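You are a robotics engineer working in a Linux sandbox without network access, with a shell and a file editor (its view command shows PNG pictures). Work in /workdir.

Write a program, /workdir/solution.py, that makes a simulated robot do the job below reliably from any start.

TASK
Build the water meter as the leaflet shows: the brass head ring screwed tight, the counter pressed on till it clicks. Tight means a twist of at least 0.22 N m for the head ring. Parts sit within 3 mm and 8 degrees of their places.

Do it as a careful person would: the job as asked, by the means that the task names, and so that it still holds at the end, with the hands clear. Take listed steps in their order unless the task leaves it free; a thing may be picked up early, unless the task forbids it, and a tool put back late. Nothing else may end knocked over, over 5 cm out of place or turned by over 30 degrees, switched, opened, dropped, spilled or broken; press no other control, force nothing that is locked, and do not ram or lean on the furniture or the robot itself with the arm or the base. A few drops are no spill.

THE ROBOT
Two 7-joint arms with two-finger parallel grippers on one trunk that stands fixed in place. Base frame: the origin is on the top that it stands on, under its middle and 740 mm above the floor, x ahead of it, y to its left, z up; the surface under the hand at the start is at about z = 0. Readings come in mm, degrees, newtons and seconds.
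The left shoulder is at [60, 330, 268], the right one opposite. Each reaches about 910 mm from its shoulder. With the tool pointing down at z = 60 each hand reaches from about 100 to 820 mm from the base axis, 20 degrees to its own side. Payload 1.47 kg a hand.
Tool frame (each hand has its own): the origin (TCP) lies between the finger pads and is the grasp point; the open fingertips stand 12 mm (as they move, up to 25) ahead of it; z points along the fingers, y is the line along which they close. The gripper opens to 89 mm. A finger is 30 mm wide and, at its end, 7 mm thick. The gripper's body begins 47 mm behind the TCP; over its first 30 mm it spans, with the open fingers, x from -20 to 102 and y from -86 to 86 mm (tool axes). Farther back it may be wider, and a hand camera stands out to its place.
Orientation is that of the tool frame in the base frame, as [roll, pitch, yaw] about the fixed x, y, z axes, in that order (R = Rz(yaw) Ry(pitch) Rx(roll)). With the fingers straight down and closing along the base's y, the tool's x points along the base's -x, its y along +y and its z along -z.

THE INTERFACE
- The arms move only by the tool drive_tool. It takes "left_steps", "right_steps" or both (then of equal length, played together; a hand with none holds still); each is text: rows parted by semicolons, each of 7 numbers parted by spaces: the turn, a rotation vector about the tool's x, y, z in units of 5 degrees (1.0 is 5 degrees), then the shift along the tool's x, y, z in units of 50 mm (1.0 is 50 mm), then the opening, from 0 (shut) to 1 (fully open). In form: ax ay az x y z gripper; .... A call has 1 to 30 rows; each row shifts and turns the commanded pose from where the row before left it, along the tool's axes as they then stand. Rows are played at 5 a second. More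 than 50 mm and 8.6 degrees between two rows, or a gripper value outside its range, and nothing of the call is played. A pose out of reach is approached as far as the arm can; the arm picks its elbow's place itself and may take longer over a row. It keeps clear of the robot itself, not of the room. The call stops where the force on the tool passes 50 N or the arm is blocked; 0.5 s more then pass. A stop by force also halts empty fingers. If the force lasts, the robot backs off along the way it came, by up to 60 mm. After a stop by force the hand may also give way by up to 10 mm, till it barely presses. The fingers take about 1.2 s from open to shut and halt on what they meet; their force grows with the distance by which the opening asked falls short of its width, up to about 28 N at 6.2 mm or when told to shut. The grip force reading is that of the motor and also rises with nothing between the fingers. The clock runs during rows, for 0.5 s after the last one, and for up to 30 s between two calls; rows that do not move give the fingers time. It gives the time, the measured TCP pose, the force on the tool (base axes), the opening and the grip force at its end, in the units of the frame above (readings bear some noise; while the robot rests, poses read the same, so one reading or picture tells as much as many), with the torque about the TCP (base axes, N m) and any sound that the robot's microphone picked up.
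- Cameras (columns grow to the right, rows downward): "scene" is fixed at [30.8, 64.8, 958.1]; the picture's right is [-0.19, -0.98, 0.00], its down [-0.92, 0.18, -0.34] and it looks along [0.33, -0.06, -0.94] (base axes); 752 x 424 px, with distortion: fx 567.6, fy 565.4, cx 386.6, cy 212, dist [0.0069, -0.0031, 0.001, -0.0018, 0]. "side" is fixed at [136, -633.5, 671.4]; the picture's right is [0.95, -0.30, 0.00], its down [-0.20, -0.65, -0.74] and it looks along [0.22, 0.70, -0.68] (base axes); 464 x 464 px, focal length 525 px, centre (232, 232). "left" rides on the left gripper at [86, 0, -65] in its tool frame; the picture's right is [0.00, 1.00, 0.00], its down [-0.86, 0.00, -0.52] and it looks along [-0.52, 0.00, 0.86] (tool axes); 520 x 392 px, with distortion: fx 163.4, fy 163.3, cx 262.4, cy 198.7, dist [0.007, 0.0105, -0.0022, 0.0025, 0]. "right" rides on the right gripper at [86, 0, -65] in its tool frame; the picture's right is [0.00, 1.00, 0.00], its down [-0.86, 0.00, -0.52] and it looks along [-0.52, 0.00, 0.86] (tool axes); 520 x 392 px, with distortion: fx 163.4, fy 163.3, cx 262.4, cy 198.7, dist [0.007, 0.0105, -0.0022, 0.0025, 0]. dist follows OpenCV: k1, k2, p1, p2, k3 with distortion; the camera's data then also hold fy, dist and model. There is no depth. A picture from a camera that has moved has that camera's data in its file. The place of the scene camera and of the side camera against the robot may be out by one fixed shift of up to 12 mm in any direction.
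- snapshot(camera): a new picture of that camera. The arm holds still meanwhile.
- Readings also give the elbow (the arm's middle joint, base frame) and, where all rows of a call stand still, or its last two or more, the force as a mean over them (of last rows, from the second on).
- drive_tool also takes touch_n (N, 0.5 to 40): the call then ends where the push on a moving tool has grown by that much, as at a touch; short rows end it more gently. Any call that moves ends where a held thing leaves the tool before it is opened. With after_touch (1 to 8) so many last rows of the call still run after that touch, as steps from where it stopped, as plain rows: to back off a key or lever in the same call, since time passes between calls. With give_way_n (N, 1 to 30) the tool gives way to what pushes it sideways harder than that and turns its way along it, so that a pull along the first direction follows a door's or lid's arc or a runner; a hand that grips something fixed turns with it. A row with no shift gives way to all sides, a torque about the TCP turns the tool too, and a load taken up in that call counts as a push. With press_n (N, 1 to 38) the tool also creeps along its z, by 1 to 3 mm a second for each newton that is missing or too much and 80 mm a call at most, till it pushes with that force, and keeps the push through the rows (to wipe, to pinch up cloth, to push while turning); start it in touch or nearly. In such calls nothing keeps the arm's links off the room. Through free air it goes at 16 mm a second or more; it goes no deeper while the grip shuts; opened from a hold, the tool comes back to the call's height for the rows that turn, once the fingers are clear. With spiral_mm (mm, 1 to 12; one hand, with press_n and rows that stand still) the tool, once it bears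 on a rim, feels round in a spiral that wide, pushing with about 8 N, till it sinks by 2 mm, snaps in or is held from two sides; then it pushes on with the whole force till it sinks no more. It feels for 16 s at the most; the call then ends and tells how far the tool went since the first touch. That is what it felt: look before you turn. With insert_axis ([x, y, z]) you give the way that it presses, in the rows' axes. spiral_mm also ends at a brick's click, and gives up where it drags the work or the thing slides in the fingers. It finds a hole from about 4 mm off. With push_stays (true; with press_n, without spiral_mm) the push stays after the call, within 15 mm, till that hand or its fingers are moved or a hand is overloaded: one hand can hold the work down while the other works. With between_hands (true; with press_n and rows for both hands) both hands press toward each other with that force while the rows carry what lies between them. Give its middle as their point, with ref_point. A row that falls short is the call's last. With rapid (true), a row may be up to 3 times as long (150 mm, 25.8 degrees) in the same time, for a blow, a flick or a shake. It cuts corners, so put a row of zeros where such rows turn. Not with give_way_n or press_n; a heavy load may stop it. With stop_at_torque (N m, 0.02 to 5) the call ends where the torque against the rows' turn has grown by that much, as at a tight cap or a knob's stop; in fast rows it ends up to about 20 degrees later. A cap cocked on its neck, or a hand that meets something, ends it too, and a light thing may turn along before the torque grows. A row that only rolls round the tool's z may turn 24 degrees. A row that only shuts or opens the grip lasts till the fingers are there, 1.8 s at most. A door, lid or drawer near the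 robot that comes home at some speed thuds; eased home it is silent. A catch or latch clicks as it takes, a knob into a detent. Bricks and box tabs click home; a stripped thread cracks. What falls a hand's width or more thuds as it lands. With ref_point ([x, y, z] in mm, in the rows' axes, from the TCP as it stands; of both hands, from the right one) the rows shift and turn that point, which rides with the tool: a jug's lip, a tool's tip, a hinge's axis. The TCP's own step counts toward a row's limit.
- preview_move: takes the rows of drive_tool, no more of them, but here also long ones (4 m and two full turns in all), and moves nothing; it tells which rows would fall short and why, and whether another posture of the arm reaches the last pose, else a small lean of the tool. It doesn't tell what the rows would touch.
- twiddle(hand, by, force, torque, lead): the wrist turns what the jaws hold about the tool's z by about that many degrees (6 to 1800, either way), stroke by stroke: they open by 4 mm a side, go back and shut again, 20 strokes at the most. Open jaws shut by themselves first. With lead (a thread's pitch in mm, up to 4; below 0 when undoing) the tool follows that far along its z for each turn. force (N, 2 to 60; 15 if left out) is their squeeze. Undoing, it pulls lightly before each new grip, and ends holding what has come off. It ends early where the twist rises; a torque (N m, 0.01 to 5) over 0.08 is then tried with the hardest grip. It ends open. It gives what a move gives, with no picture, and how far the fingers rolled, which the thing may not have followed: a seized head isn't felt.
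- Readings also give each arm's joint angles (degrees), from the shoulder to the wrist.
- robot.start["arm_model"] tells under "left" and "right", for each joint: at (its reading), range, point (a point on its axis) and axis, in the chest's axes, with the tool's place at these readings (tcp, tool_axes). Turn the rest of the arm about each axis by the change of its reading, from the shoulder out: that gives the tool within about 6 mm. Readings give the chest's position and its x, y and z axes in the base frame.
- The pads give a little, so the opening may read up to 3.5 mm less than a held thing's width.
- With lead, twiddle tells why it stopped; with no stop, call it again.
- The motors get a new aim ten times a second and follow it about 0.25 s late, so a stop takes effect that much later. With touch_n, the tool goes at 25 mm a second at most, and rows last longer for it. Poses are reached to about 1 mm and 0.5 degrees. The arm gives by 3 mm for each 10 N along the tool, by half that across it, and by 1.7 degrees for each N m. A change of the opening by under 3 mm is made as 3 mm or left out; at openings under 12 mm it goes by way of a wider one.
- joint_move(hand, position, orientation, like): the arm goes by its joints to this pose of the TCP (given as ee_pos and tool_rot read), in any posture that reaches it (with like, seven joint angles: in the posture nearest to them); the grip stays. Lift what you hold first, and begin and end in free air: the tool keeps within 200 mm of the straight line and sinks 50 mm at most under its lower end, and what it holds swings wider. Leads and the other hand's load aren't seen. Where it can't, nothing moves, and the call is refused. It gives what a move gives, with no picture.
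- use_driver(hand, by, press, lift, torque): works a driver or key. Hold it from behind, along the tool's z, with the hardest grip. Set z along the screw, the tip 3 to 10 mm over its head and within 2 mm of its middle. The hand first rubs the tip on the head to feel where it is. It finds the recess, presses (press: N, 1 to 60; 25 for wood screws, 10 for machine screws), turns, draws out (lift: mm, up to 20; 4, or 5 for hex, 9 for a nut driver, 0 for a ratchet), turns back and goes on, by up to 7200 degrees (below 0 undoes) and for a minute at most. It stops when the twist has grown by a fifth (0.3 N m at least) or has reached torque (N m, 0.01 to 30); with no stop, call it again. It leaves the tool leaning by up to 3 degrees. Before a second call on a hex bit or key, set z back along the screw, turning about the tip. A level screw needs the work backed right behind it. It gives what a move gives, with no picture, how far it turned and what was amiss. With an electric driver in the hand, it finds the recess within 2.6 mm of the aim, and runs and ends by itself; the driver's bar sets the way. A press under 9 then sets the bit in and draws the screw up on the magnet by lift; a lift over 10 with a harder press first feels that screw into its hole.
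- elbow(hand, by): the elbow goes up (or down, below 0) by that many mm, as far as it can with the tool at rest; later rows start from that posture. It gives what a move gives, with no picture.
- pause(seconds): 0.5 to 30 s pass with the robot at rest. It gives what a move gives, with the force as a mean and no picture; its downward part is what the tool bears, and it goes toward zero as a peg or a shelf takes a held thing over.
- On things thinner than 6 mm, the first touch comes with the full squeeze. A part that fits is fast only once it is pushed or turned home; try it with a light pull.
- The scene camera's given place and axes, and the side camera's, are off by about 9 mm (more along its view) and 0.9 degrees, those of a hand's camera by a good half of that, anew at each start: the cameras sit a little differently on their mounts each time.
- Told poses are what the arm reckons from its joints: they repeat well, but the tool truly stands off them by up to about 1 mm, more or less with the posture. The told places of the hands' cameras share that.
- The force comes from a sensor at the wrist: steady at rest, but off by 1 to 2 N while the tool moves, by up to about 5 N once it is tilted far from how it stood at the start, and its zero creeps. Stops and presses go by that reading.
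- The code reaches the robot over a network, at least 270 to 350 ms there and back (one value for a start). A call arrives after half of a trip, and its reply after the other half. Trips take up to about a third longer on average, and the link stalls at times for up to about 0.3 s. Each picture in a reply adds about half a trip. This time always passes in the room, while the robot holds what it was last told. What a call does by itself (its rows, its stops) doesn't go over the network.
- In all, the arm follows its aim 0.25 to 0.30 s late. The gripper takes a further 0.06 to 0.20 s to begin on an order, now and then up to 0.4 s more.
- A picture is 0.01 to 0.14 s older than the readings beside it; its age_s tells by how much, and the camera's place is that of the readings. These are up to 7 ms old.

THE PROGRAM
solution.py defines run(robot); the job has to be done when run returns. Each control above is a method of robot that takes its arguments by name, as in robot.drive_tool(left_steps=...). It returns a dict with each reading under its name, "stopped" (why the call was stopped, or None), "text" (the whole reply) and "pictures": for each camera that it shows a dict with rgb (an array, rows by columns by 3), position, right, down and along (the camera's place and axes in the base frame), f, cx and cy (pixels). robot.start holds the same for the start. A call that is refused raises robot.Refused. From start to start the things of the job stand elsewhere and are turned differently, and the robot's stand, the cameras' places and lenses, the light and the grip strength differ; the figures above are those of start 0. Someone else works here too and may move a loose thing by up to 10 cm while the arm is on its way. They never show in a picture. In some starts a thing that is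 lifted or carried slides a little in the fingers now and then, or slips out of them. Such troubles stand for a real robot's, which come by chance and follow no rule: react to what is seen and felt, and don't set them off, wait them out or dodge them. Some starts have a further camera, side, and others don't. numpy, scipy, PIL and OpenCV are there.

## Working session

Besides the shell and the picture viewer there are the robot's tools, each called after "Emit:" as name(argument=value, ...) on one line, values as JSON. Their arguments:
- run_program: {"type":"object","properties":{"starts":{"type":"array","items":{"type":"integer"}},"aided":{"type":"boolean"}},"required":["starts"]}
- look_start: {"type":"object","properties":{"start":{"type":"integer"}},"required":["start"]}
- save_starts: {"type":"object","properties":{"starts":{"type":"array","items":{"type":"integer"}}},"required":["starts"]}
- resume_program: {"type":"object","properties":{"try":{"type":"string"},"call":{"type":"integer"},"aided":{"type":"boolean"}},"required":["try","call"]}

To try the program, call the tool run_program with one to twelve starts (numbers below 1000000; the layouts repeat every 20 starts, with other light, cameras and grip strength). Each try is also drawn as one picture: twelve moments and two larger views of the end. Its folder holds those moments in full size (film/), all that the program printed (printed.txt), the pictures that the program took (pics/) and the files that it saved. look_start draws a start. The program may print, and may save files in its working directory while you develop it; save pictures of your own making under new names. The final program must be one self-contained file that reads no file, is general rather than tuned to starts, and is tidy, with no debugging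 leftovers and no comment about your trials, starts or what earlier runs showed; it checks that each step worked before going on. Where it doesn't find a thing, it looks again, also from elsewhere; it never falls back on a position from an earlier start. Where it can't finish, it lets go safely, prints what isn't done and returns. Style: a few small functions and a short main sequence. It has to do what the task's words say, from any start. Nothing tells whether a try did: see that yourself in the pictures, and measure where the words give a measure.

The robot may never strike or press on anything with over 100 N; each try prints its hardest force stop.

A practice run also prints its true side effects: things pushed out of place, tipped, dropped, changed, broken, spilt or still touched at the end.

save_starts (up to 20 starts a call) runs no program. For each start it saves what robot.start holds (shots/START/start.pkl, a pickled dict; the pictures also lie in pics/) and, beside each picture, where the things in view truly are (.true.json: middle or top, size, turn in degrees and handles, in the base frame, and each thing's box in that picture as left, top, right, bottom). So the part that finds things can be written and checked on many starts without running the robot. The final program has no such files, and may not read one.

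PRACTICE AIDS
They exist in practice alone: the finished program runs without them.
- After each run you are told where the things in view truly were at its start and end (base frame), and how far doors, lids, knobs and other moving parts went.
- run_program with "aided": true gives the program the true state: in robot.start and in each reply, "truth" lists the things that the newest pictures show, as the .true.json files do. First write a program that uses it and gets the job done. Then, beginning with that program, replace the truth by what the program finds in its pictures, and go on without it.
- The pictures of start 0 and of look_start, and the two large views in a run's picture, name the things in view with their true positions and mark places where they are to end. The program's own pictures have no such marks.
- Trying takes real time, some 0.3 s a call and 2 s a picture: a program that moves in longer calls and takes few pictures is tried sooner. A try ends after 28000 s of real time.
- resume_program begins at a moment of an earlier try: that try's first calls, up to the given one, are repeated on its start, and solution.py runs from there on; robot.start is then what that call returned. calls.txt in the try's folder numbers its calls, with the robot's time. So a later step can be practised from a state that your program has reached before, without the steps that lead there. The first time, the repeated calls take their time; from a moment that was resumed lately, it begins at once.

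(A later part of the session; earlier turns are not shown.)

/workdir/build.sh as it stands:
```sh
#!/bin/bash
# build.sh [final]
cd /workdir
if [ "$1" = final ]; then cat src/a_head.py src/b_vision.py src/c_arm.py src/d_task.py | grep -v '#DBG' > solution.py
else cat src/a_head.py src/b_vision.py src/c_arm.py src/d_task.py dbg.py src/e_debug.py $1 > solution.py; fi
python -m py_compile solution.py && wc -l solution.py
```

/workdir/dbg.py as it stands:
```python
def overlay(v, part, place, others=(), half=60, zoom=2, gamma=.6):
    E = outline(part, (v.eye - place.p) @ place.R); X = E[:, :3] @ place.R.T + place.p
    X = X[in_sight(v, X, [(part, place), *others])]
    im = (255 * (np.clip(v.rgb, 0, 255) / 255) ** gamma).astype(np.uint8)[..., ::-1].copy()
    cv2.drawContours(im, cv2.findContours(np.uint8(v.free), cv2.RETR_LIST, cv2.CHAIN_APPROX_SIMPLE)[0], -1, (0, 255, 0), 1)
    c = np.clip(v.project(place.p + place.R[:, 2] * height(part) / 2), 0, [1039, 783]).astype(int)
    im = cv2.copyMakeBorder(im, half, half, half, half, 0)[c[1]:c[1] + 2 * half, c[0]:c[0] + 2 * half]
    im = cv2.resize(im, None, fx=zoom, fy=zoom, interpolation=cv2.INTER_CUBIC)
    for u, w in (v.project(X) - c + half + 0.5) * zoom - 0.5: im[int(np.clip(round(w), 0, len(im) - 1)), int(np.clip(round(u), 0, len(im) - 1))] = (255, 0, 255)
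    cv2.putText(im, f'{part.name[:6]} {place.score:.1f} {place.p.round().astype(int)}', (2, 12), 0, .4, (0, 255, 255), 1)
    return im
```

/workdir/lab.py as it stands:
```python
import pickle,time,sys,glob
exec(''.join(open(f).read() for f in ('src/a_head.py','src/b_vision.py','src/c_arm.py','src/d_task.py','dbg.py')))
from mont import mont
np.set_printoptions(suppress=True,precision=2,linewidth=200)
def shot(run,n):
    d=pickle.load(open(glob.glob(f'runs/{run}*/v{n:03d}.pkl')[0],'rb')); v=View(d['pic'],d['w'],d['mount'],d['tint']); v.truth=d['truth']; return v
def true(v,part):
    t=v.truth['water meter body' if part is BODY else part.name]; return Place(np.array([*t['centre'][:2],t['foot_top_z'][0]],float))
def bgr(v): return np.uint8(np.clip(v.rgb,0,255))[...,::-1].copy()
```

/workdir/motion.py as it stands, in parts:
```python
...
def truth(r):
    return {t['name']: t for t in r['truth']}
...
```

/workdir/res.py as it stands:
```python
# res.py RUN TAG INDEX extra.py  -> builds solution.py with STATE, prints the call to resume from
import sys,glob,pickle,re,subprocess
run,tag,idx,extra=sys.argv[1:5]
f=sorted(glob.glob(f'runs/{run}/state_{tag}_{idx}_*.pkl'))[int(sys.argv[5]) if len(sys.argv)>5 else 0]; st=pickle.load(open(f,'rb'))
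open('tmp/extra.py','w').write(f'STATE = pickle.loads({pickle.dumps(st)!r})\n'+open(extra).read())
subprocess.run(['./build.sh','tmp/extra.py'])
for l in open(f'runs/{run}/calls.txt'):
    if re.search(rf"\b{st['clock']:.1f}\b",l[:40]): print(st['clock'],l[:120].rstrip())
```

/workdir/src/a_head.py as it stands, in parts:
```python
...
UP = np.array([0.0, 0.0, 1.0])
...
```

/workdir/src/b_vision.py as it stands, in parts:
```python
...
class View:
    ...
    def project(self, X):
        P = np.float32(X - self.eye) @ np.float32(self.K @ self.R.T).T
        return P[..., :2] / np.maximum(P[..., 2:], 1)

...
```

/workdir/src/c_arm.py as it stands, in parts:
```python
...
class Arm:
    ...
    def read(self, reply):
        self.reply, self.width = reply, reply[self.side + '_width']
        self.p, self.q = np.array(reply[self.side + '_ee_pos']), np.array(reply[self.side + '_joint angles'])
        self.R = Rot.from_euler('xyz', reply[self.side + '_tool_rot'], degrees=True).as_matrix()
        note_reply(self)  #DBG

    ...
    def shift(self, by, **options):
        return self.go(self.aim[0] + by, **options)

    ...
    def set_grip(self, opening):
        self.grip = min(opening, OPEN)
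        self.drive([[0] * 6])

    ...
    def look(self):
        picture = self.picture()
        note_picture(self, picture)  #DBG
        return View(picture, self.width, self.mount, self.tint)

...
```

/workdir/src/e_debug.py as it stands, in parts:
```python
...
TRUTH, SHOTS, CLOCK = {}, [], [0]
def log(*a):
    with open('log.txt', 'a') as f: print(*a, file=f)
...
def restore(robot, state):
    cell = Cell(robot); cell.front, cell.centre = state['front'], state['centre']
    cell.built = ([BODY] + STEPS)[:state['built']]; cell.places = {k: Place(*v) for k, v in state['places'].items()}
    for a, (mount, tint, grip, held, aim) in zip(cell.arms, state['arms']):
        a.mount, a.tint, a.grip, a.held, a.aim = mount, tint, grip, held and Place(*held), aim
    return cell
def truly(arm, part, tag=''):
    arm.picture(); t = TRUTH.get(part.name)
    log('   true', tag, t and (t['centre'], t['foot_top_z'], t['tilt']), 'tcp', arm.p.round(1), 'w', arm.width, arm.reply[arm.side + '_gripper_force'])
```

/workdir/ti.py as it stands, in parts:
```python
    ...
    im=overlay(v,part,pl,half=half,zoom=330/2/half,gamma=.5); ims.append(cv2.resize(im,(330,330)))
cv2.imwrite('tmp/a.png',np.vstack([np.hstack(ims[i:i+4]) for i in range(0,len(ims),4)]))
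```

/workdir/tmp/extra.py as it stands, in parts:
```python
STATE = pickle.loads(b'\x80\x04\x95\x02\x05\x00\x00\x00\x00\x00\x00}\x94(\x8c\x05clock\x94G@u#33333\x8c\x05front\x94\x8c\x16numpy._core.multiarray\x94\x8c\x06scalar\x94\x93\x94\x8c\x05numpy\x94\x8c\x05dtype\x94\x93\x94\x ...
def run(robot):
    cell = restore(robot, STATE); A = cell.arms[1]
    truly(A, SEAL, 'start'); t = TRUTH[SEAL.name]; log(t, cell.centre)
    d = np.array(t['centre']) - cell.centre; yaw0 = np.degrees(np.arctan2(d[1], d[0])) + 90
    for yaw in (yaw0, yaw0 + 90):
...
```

```bash
cd /workdir && cat runs/039_start11/log.txt | cut -c1-200; cat > th.py <<'EOF'
exec(open('lab.py').read())
def crop(v,c,half=90,zoom=1.8,gamma=.7):
    im=(255*(np.clip(v.rgb,0,255)/255)**gamma).astype(np.uint8)[...,::-1]
    c=np.clip(v.project(np.array(c,float)),0,[1039,783]).astype(int)
    im=cv2.copyMakeBorder(im,half,half,half,half,0)[c[1]:c[1]+2*half,c[0]:c[0]+2*half]
    return cv2.resize(im,None,fx=zoom,fy=zoom,interpolation=cv2.INTER_CUBIC)
ims=[]
for a in sys.argv[1:]:
    if '_' in a: run=a; continue
    n=int(a); v=shot(run,n); b=v.truth.get('water meter body',{'centre':[0,0,0]})['centre']
    c=v.tcp+v.tool@[0,0,35]
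    if np.hypot(*(v.tcp-b)[:2])<70: c=[b[0],b[1],58]
    im=crop(v,c); cv2.putText(im,f'{run} {n}',(2,14),0,.5,(0,255,255),1); ims.append(im)
while len(ims)%4: ims.append(ims[0]*0)
cv2.imwrite('tmp/a.png',np.vstack([np.hstack(ims[i:i+4]) for i in range(0,len(ims),4)]))
EOF
python th.py 033_start11 32 33 033_start9 35 032_start2 40 039_start11 1 2 3 4
```

```text
   true start ([290.0, 13.0, 63.0], [46.0, 81.0], 31) tcp [289.4   8.7 153.7] w 55.6 0.2
{'name': 'sealing ring', 'centre': [290.0, 13.0, 63.0], 'size': [47.0, 47.0, 8.0], 'yaw': -80.0, 'tilt': 31, 'foot_top_z': [46.0, 81.0]} [289.47   9.22   0.  ]
   true down ([290.0, 13.0, 63.0], [46.0, 81.0], 31) tcp [289.6   9.3  75.2] w 68.4 0.1
   true w 56 ([290.0, 13.0, 63.0], [46.0, 81.0], 31) tcp [289.6   9.3  75.1] w 56.4 0.1
   true w 52 ([290.0, 13.0, 63.0], [46.0, 81.0], 31) tcp [289.6   9.3  75.1] w 52.5 0.0
   true w 47.5 ([290.0, 12.0, 63.0], [45.0, 81.0], 31) tcp [289.6   9.4  75.1] w 47.6 0.1
   true open ([291.0, 12.0, 63.0], [45.0, 81.0], 32) tcp [289.6   9.4  75. ] w 60.3 0.1
   true down ([291.0, 12.0, 63.0], [45.0, 81.0], 32) tcp [289.9   8.9  76.2] w 68.4 0.0
   true w 56 ([291.0, 12.0, 63.0], [45.0, 81.0], 32) tcp [289.9   8.9  76.2] w 56.4 0.1
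   true w 52 ([291.0, 12.0, 63.0], [45.0, 81.0], 32) tcp [289.9   8.9  76.1] w 51.5 0.0
   true w 47.5 ([291.0, 12.0, 63.0], [45.0, 81.0], 32) tcp [289.9   8.9  76.1] w 47.6 0.1
   true open ([291.0, 12.0, 63.0], [45.0, 81.0], 32) tcp [290.    8.9  76. ] w 60.3 0.0
```

View /workdir/tmp/a.png

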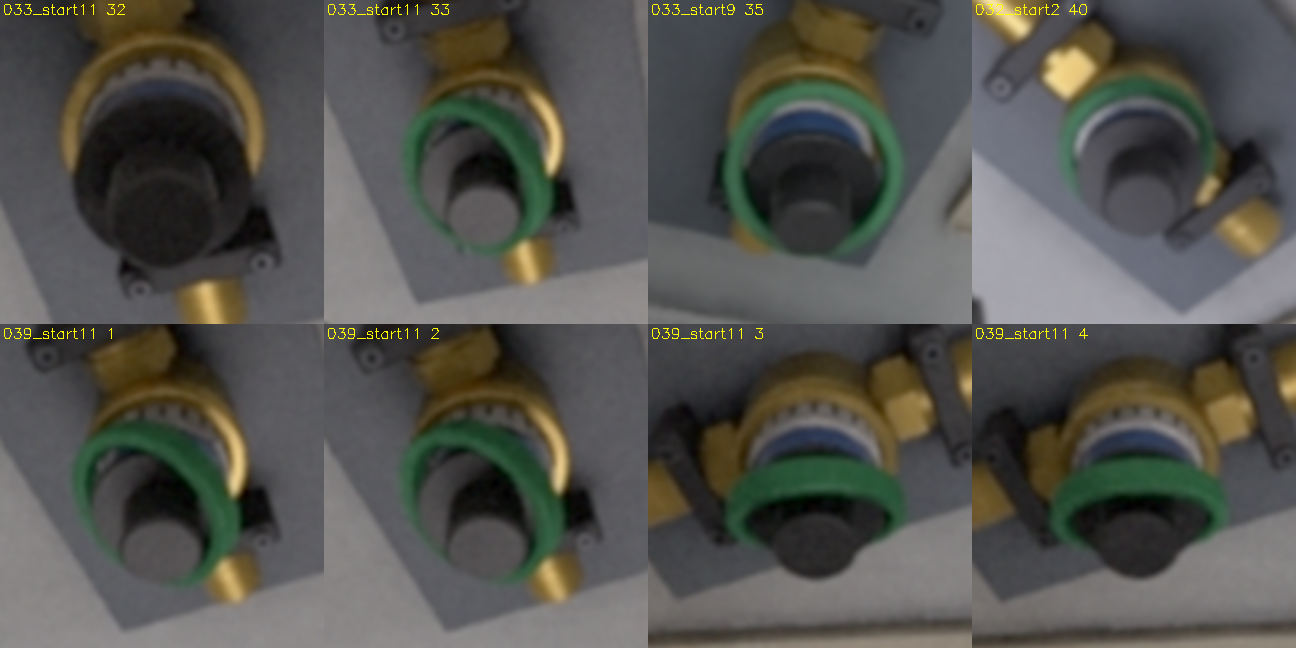

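```bash
cd /workdir && cat > x2.py <<'EOF'
def run(robot):
    cell = restore(robot, STATE); A = cell.arms[1]
    import os; log(os.getcwd(), os.path.exists('/workdir/tmp/layouts.txt'))
    truly(A, SEAL, 'start'); log(TRUTH[COVER.name], cell.centre, A.R[:, 0])
    A.shift(-UP * 14, step=1, touch_n=1.5); truly(A, SEAL, 'touch'); A.look()
    for w in (24, 27, 30, 33, 36, 42, 48, 55):
        A.set_grip(w); truly(A, SEAL, f'w {w}'); A.look()
EOF
python res.py 033_start11 lower 4 x2.py
```

```text
890 solution.py
331.5 193 331.5 s drive_tool
```

Emit:
resume_program(try="runs/033_start11", call=193, aided=true)

```text
start 11: the program ran to its end; ended at 380 s after 47 calls; force stops 0; side effects: none; picture: runs/040_start11/film.png
truly, at the start (base frame, mm): water meter body middle [290.0, 9.0, 22.0], turned -165.0 degrees; strainer basket middle [250.0, 194.0, 22.0], turned 69.0 degrees; measuring chamber middle [345.0, 324.0, 26.0], turned -100.0 degrees; impeller middle [204.0, 234.0, 29.0], turned -10.0 degrees; chamber cover middle [329.0, 180.0, 18.0], turned -94.0 degrees; sealing ring middle [240.0, -321.0, 9.0], turned -76.0 degrees; head ring middle [385.0, -365.0, 22.0], turned 18.0 degrees; counter middle [363.0, -234.0, 17.0], turned -63.0 degrees; water meter leaflet middle [579.0, 24.0, 133.0], turned -90.0 degrees; meter insert tray middle [293.0, 238.0, 6.0], turned -94.0 degrees; meter head tray middle [302.0, -296.0, 6.0], turned -78.0 degrees
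truly, at the end (base frame, mm): water meter body middle [290.0, 9.0, 22.0], turned -165.0 degrees; strainer basket middle [290.0, 9.0, 37.0], turned 65.0 degrees; measuring chamber middle [290.0, 8.0, 42.0], turned -150.0 degrees; chamber cover middle [290.0, 7.0, 70.0], turned 176.0 degrees; sealing ring middle [289.0, 4.0, 63.0], turned -76.0 degrees; head ring middle [385.0, -365.0, 22.0], turned 18.0 degrees; counter middle [363.0, -234.0, 17.0], turned -63.0 degrees; meter insert tray middle [293.0, 238.0, 6.0], turned -94.0 degrees; water meter leaflet middle [579.0, 24.0, 133.0], turned -90.0 degrees; meter head tray middle [302.0, -296.0, 6.0], turned -78.0 degrees
```

```bash
cd /workdir && cat runs/040_start11/log.txt | cut -c1-200; sed -i 's/half=90,zoom=1.8/half=int(__import__("os").environ.get("H",90)),zoom=162\/int(__import__("os").environ.get("H",90))/; s/c=\[b\[0\],b\[1\],58\]/c=[b[0],b[1],68]/' th.py; H=140 python th.py 040_start11 1 2 3 4 5 6 7 8
```

```text
/workdir/runs/040_start11 True
   true start ([289.0, 9.0, 90.0], [86.0, 94.0], 0) tcp [289.3   8.7 111.1] w 21.6 25.6
{'name': 'chamber cover', 'centre': [290.0, 9.0, 70.0], 'size': [36.0, 36.0, 26.0], 'yaw': 176.0, 'tilt': 0, 'foot_top_z': [57.0, 83.0]} [289.47   9.22   0.  ] [1. 0. 0.]
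   * 335.2 right [289.7   9.  107.4] w 21.6 F [-0.2, 0.2, 0.6] "stopped in row 5 (right hand): touch
   true touch ([289.0, 9.0, 86.0], [82.0, 91.0], 0) tcp [289.7   9.  107.3] w 21.6 25.5
   true w 24 ([289.0, 9.0, 85.0], [81.0, 89.0], 0) tcp [289.7   9.  107.3] w 25.2 3.4
   true w 27 ([289.0, 4.0, 63.0], [42.0, 84.0], 36) tcp [289.7   9.  107.2] w 26.0 0.1
   true w 30 ([289.0, 4.0, 63.0], [42.0, 84.0], 36) tcp [289.7   9.  107.2] w 29.9 0.1
   true w 33 ([289.0, 4.0, 63.0], [42.0, 84.0], 36) tcp [289.7   9.  107.2] w 32.8 0.0
   true w 36 ([289.0, 4.0, 63.0], [42.0, 84.0], 36) tcp [289.7   9.  107.2] w 35.9 0.1
   true w 42 ([289.0, 4.0, 63.0], [42.0, 84.0], 36) tcp [289.7   9.  107.1] w 42.1 0.1
   true w 48 ([289.0, 4.0, 63.0], [42.0, 84.0], 36) tcp [289.7   9.  107.1] w 48.1 0.1
   true w 55 ([289.0, 4.0, 63.0], [42.0, 84.0], 36) tcp [289.7   9.  107.1] w 54.9 0.1
```

View /workdir/tmp/a.png

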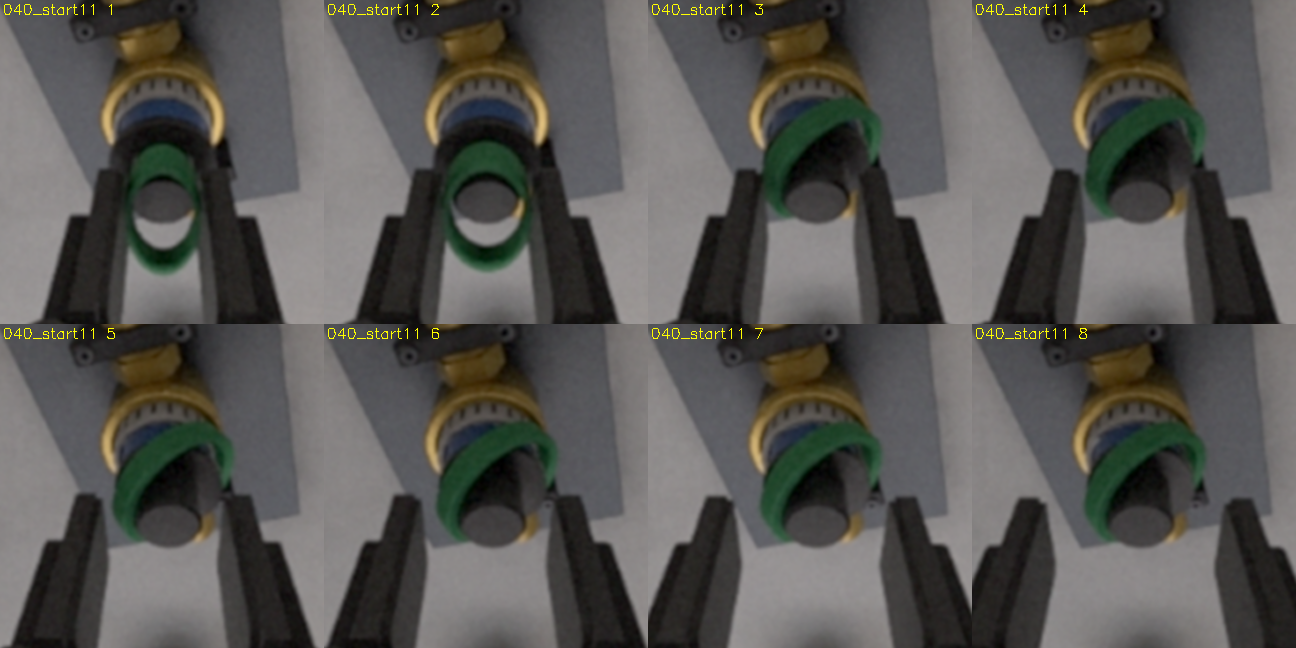

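```bash
cd /workdir && ls && wc -l src/* && cat src/a_head.py src/b_vision.py
```

```text
__pycache__
build.sh
data.py
dbg.py
exp.py
kin.py
lab.py
lib0.py
m.py
mont.py
motion.py
pics
plan.py
res.py
runs
shots
show.sh
solution.py
src
start0
surv.py
t1.py
t2.py
t3.py
t4.py
t5.py
t6.py
t7.py
t8.py
t9.py
ta.py
tb.py
tc.py
td.py
te.py
tf.py
tg.py
th.py
ti.py
tj.py
tk.py
tl.py
tm.py
tmp
tn.py
to.py
vis0.py
vis1.py
x1.py
x2.py
   55 src/a_head.py
  216 src/b_vision.py
  250 src/c_arm.py
  314 src/d_task.py
   36 src/e_debug.py
  871 total
"""Builds the water meter: finds each part with the hand cameras, stacks it in the body,
screws the head ring tight and presses the counter on. Units: mm, degrees, newtons."""
from collections import namedtuple

import cv2
import numpy as np
from scipy.ndimage import maximum_filter
from scipy.sparse import csr_matrix
from scipy.sparse.csgraph import dijkstra
from scipy.spatial.distance import cdist
from scipy.spatial.transform import Rotation as Rot

rng = np.random.default_rng(1)
UP = np.array([0.0, 0.0, 1.0])
OPEN = 88.7

# A part is a pile of tubes (inner radius, outer radius, low, high) about its axis, with circles of
# known colour (radius, height, colour). It is gripped `depth` below its top, where it is `width` wide.
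# `seat` is the height of its foot in the finished meter.
Part = namedtuple('Part', 'name tubes colours width depth seat vanes', defaults=[0])
BODY = Part('body', [(19.5, 23.3, 38, 44.3)], [(21.5, 44.3, 'brass'), (45, 8, 'plate')], 47, 0, 0)
STRAINER = Part('strainer basket', [(16.2, 18.4, 1.5, 33.3)],
                [(18.5, 14, 'slots'), (18.5, 22, 'slots'), (17.4, 33.3, 'white')], 36.4, 8, 20)
CHAMBER = Part('measuring chamber', [(13.7, 15.3, 1.2, 41.8)],
               [(15.3, 20, 'blue'), (7, 41.8, 'blue'), (12, 41.8, 'blue')], 30.6, 8, 22)
IMPELLER = Part('impeller', [(0, 5.4, 42.2, 46.8), (0, 5.4, 21, 42.2)],
                [(5.4, 10, 'red'), (5.4, 28, 'red'), (2.5, 46.8, 'black')], 10.9, 9, 26, 6)
COVER = Part('chamber cover', [(0, 18.1, 8, 10), (0, 9.9, 10, 26.2)],
             [(15, 10, 'black'), (6, 26.2, 'black')], 20, 11, 57)
SEAL = Part('sealing ring', [(20, 23.3, 2.7, 2.8), (20, 23.3, 2.8, 7.8)], [(21.6, 7.8, 'green')], 47.4, 7, 44)
HEAD = Part('head ring', [(10.8, 27.4, 0, 34.2)], [(16, 34.2, 'brass'), (24, 34.2, 'brass')], 54.9, 20, 37)
COUNTER = Part('counter', [(0, 19.9, 23.9, 24.4), (0, 21.5, 0, 23.9)],
               [(21.5, 8, 'teal'), (21.5, 16, 'teal'), (17, 24.4, 'white')], 42.9, 11, 71)
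STEPS = [STRAINER, CHAMBER, IMPELLER, COVER, SEAL, HEAD, COUNTER]

# Where a thing is: its foot, its axes, and how well the pictures bear that out.
Place = namedtuple('Place', 'p R score', defaults=[np.eye(3), 0.0])


class Stuck(Exception):
    """A step did not work out."""


def height(part):
    return max(tube[3] for tube in part.tubes)


def tip(opening):
    """How far the fingertips stand ahead of the TCP."""
    return np.sqrt(55 ** 2 - (opening / 2 - 8.9) ** 2) - 30.0


def turned(vector):
    return Rot.from_rotvec(vector, degrees=True).as_matrix()


# ---------------------------------------------------------------- seeing

# Middle and spread of log brightness, log red/green, log blue/green and log local contrast, against the table.
COLOURS = {
    'brass': ((-0.3, 0.26, -0.85, 0), (0.9, 0.18, 0.35, 99)), 'plate': ((-0.65, -0.07, 0.12, 0), (0.35, 0.1, 0.12, 99)),
    'blue': ((-1.0, -0.58, 0.6, 0), (0.9, 0.45, 0.3, 99)), 'red': ((-1.3, 1.05, -0.15, 0), (0.9, 0.45, 0.3, 99)),
    'green': ((-0.6, -0.7, -0.46, 0), (0.8, 0.35, 0.17, 99)), 'teal': ((-0.85, -0.52, -0.05, 0), (0.7, 0.24, 0.13, 99)),
    'black': ((-1.35, 0, 0.03, 0), (0.5, 0.15, 0.15, 99)), 'white': ((0.4, 0, 0, 0), (0.4, 0.08, 0.09, 99)),
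    'slots': ((-0.15, 0.03, -0.04, -2.3), (0.35, 0.07, 0.09, 0.9))}
FINGER_EDGES = [((-11, 0.15, -2.4), (11, 0.15, -2.4)), ((-14.5, 0.15, -30), (-14.5, 0.15, -5)),
                ((15.5, 7.05, -4.5), (15.5, 7.05, -14)), ((15.2, 2.5, -3), (15.2, 5.5, -3))]
CAMERA_AT = np.array([86.0, 0.0, -65.0])
CAMERA_AXES = turned([0, -31.13, 0]) @ turned([0, 0, 90])


def likeness(tone, colour):
    middle, spread = np.float32(COLOURS[colour])
    return np.exp(-0.5 * np.square((tone - middle) / spread).sum(-1))


def log_colours(rgb):
    red, green, blue = np.moveaxis(np.log(np.maximum(rgb, 0) + 4), -1, 0)
    return np.stack([green, red - green, blue - green], -1)


def grey_point(pictures):
    """A camera's colour cast: the commonest tint in its pictures is the table's."""
    tints = np.vstack([log_colours(cv2.resize(np.float32(p['rgb'][:230]), (100, 50), interpolation=cv2.INTER_AREA))
                       .reshape(-1, 3)[:, 1:] for p in pictures])
    tint = np.zeros(2)
    for reach in (0.3, 0.15, 0.1, 0.07, 0.05, 0.04, 0.04, 0.04):
        tint = np.median(tints[np.linalg.norm(tints - tint, axis=1) < reach], 0)
    return tint


class View:
    """A hand camera's picture, straightened, with its edge directions and colours."""

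    def __init__(self, picture, opening, mount=np.zeros(6), tint=(0, 0)):
        told = np.array([picture['right'], picture['down'], picture['along']]).T
        self.eye, self.R = picture['position'] + told @ mount[:3], told @ turned(mount[3:])
        self.tool = told @ CAMERA_AXES.T
        self.tcp, self.opening = picture['position'] - self.tool @ CAMERA_AT, opening
        K = np.array([[picture['f'], 0, picture['cx'] - 0.5], [0, picture.get('fy', picture['f']), picture['cy'] - 0.5],
                      [0, 0, 1]])
        self.K = K * [[2], [2], [1]]
        size = tuple(2 * n for n in picture['rgb'].shape[1::-1])
        maps = cv2.initUndistortRectifyMap(K, np.array(picture.get('dist', [0] * 5), float), None, self.K, size, cv2.CV_32FC1)
        rgb = cv2.remap(np.float32(picture['rgb']), *maps, cv2.INTER_CUBIC, borderMode=cv2.BORDER_REPLICATE)
        rgb = cv2.GaussianBlur(rgb, (0, 0), 1)
        self.rgb = rgb  #DBG
        gx, gy = cv2.Scharr(rgb, -1, 1, 0), cv2.Scharr(rgb, -1, 0, 1)
        energy = (gx * gx + gy * gy).sum(2)
        usual = cv2.GaussianBlur(energy, (0, 0), 6) + 6 * np.median(energy[::4, ::4])
        edges = np.dstack([(gx * gx - gy * gy).sum(2) / usual, (2 * gx * gy).sum(2) / usual])
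        self.edges = [cv2.GaussianBlur(edges, (0, 0), 3) * 2, edges]
        tone = log_colours(rgb)
        tone -= np.float32([np.median(tone[:460:4, ::4, 0]), *tint])
        detail = np.square(tone[..., 0] - cv2.GaussianBlur(tone[..., 0], (0, 0), 3))
        self.tone = np.dstack([tone, np.log(cv2.GaussianBlur(detail, (0, 0), 3) + 1e-5) / 2])
        self.free = self.without_hand(cv2.remap(np.ones(picture['rgb'].shape[:2], np.float32), *maps, cv2.INTER_NEAREST))

    def without_hand(self, free):
        """Clears the mask where the hand is in the way."""
        y, z = self.opening / 2, tip(self.opening)
        blade = [(x, *yz) for x in (-15, 15.5) for yz in ((y, z - 2.5), (y + 7, z - 2.5), (y, z - 40), (y + 9, z - 40))]
        link = [(x, *yz) for x in (-15, 12) for yz in ((y + 4, z - 20), (y + 12, z - 20), (y, z - 50), (y + 18, z - 42),
                                                       (52, -70), (5, -70))]
        palm = [(25, y, z) for z in (-47, -90) for y in (-45, 45)]
        for shape in (blade, link, np.multiply(blade, [1, -1, 1]), np.multiply(link, [1, -1, 1]), palm):
            cv2.fillConvexPoly(free, cv2.convexHull(np.int32(self.project(shape @ self.tool.T + self.tcp))), 0)
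        return cv2.erode(free, np.ones((7, 7)))

    def project(self, X):
        P = np.float32(X - self.eye) @ np.float32(self.K @ self.R.T).T
        return P[..., :2] / np.maximum(P[..., 2:], 1)

    def placed(self, held):
        """Where a thing stands that has this place in the tool's frame."""
        return Place(self.tcp + self.tool @ held.p, self.tool @ held.R)

    def sample(self, image, X):
        return cv2.remap(image, self.project(X), None, cv2.INTER_LINEAR)

    def match(self, X, T, sharp=True):
        """How strongly the picture has edges through the points X that run along T."""
        uv = self.project(X)
        du, dv = np.moveaxis(self.project(X + T) - uv, -1, 0)
        field = cv2.remap(self.edges[sharp], uv, None, cv2.INTER_LINEAR)
        return ((dv * dv - du * du) * field[..., 0] - 2 * du * dv * field[..., 1]) / (du * du + dv * dv + 1e-6)


def climb(score, spread, count=200, rounds=12):
    """Cross-entropy search for the parameters that score best, on blurred edges first."""
    mean, cov, limit = np.zeros(len(spread)), np.diag(np.square(spread, dtype=float)), np.multiply(spread, 3)
    for k in range(rounds):
        trials = np.clip(rng.multivariate_normal(mean, cov, count * (3 if k == 0 else 1)), -limit, limit)
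        best = trials[np.argsort(-score(trials, k > 3))[:count // 10]]
        mean, cov = best.mean(0), 0.75 * np.cov(best.T) + 0.25 * cov
    return mean


def line(a, b, step=1.5):
    """Points and their directions."""
    X = np.linspace(a, b, max(6, int(np.linalg.norm(np.subtract(b, a)) / step)))
    return np.c_[X, np.tile((X[1] - X[0]) / np.linalg.norm(X[1] - X[0]), (len(X), 1))]


def circle(r, z, step=1.5):
    a = np.linspace(0, 2 * np.pi, max(8, int(2 * np.pi * r / step)), endpoint=False)
    return np.c_[r * np.cos(a), r * np.sin(a), 0 * a + z, -np.sin(a), np.cos(a), 0 * a]


def find_mount(view):
    """How the camera sits on the hand (shift and turn in its own axes), from the fingers in its picture."""
    E = np.vstack([line(a, b) for a, b in FINGER_EDGES]) + [0, view.opening / 2, tip(view.opening), 0, 0, 0]
    E = np.vstack([E, E * [1, -1, 1, 1, -1, 1]])
    X, T = (E[:, :3] - CAMERA_AT) @ CAMERA_AXES, E[:, 3:] @ CAMERA_AXES

    def score(mounts, sharp):
        back = turned(mounts[:, 3:]) @ view.R.T
        return (view.match((X - mounts[:, None, :3]) @ back + view.eye, T @ back, sharp).mean(1)
                - 0.1 * np.square(mounts[:, 3:]).sum(1))
    return climb(score, [4, 4, 6, 0.3, 0.3, 0.3], 300, 20)


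def outline(part, eye):
    """Edge points, directions and weights of a part as seen from `eye`; creases weigh less than silhouettes."""
    pieces = []
    for inner, outer, low, high in part.tubes:
        for r, z, facing in ((outer, high, eye[2] > high), (outer, low, eye[2] < low), (inner, high, -1)):
            C = circle(r, z)[:999 if r else 0]
            pieces.append(np.c_[C, np.where(facing * ((eye - C[:, :3])[:, :2] * C[:, :2]).sum(1) > 0, 0.4, 1)])
        if np.hypot(*eye[:2]) > 1.5 * outer and high - low > 3:
            for a in np.arctan2(eye[1], eye[0]) + np.array([-1, 1]) * np.arccos(outer / np.hypot(*eye[:2])):
                L = line(*[(outer * np.cos(a), outer * np.sin(a), z) for z in (low + 1, high - 1)], 2.5)
                pieces.append(np.c_[L, np.ones(len(L))])
    for k in range(part.vanes):
        corners = np.array([(8, 0, 0), (12.4, 0, 0), (12.4, 0, 18), (8, 0, 18)]) @ turned(UP * 360 * k / part.vanes)
        L = np.vstack([line(a, b) for a, b in zip(corners, corners[1:])])
        pieces.append(np.c_[L, np.full(len(L), 0.35)])
    return np.vstack(pieces)


def in_sight(view, X, things):
    """Which points are in the picture and hidden neither by the hand nor by the (part, place) things."""
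    rays = view.eye - X
    rays = X[:, None] + (rays / np.linalg.norm(rays, axis=1)[:, None])[:, None] * np.arange(1, 90)[:, None]
    seen = view.sample(view.free, X[None])[0] > 0.5
    for part, place in things:
        local = (rays - place.p) @ place.R
        r, z = np.hypot(local[..., 0], local[..., 1]), local[..., 2]
        for inner, outer, low, high in part.tubes:
            seen &= ~((r >= inner * 1.02) & (r < outer - 0.3) & (z > low + 0.3) & (z < high - 0.3)).any(1)
    return seen


def scorer(view, part, place, others):
    """A function that tells how well the part's edges and colours fit the picture at many places near this one."""
    def visible(points):
        return points[in_sight(view, points[:, :3] @ place.R.T + place.p, [(part, place), *others])]
    E = visible(outline(part, (view.eye - place.p) @ place.R))
    spots = [(visible(circle(r, z, 4))[:, :3], colour) for r, z, colour in part.colours]
    spots = [(S, colour) for S, colour in spots if len(S) > 2]

    def score(p, R, sharp, colour_weight):
        if len(E) < 20 or not spots:
            return np.zeros(len(p))
        Rt = R.transpose(0, 2, 1)
        edge = view.match(E[:, :3] @ Rt + p[:, None], E[:, 3:6] @ Rt, sharp) @ E[:, 6] / (E[:, 6].sum() + 8)
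        hues = [likeness(view.sample(view.tone, S @ Rt + p[:, None]), colour).mean(1) for S, colour in spots]
        return (edge + (0.4 if sharp else 1)) * np.exp(colour_weight * np.log(np.add(hues, 0.02)).mean(0))
    return score


def fit(views, part, place, spread, others=(), axes=np.eye(3), colour_weight=0.3):
    """The best place near this one; `spread` says how far it may shift along and turn about the axes.
    Colour leads the way and counts in the score, but the edges alone settle the place."""
    scores = [scorer(view, part, place, others) for view in views]
    middle = place.R[:, 2] * (part.tubes[0][2] + height(part)) / 2

    def moved(steps):
        turn = turned(steps[:, 3:5] @ axes[:, :2].T)
        return (place.p + middle + steps[:, :3] @ axes.T - turn @ middle,
                turn @ place.R @ turned(steps[:, 5:] * UP))

    def score(steps, sharp, weight):
        return np.mean([s(*moved(steps), sharp, weight) for s in scores], 0)
    step = climb(lambda steps, sharp: score(steps, sharp, colour_weight - 0.3 * sharp), [*spread, 20 * bool(part.vanes)])
    p, R = moved(step[None])
    return Place(p[0], R[0], score(step[None], True, colour_weight)[0])


def candidates(view, part, level=3.0, count=6):
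    """Spots at this level where the part's colours lie as they should."""
    grid = np.stack(np.meshgrid(np.arange(-90, 560, 2.5), np.arange(-690, 690, 2.5), [level]), -1)[:, :, 0]
    distance = np.hypot(*np.ogrid[-55:56:2.5, -55:56:2.5])
    total = 1
    for r, z, colour in part.colours:
        ring = np.exp(-0.5 * np.square((distance - r) / 2))
        hue = likeness(view.sample(view.tone, grid + UP * z), colour) * view.sample(view.free, grid + UP * z)
        total = total * np.maximum(cv2.filter2D(hue, -1, ring / ring.sum()), 0) ** (1 / len(part.colours))
    peaks = (total == maximum_filter(total, 11)) & (total > 0.1)
    return list(grid[peaks][np.argsort(-total[peaks])[:count]])


def sightings(view, part, others=(), hints=()):
    """Places where the part may stand in this picture."""
    found = []
    for spot in [*hints, *candidates(view, part)]:
        place = fit([view], part, Place(spot), [5, 5, 0, 0, 0], others, colour_weight=1)
        rims = np.vstack([circle(tube[1], z, 4) for tube in part.tubes for z in tube[2:]])[:, :3]
        found.append(place._replace(score=place.score * view.sample(view.free, rims[None] + place.p).mean() ** 2))
    return found
```

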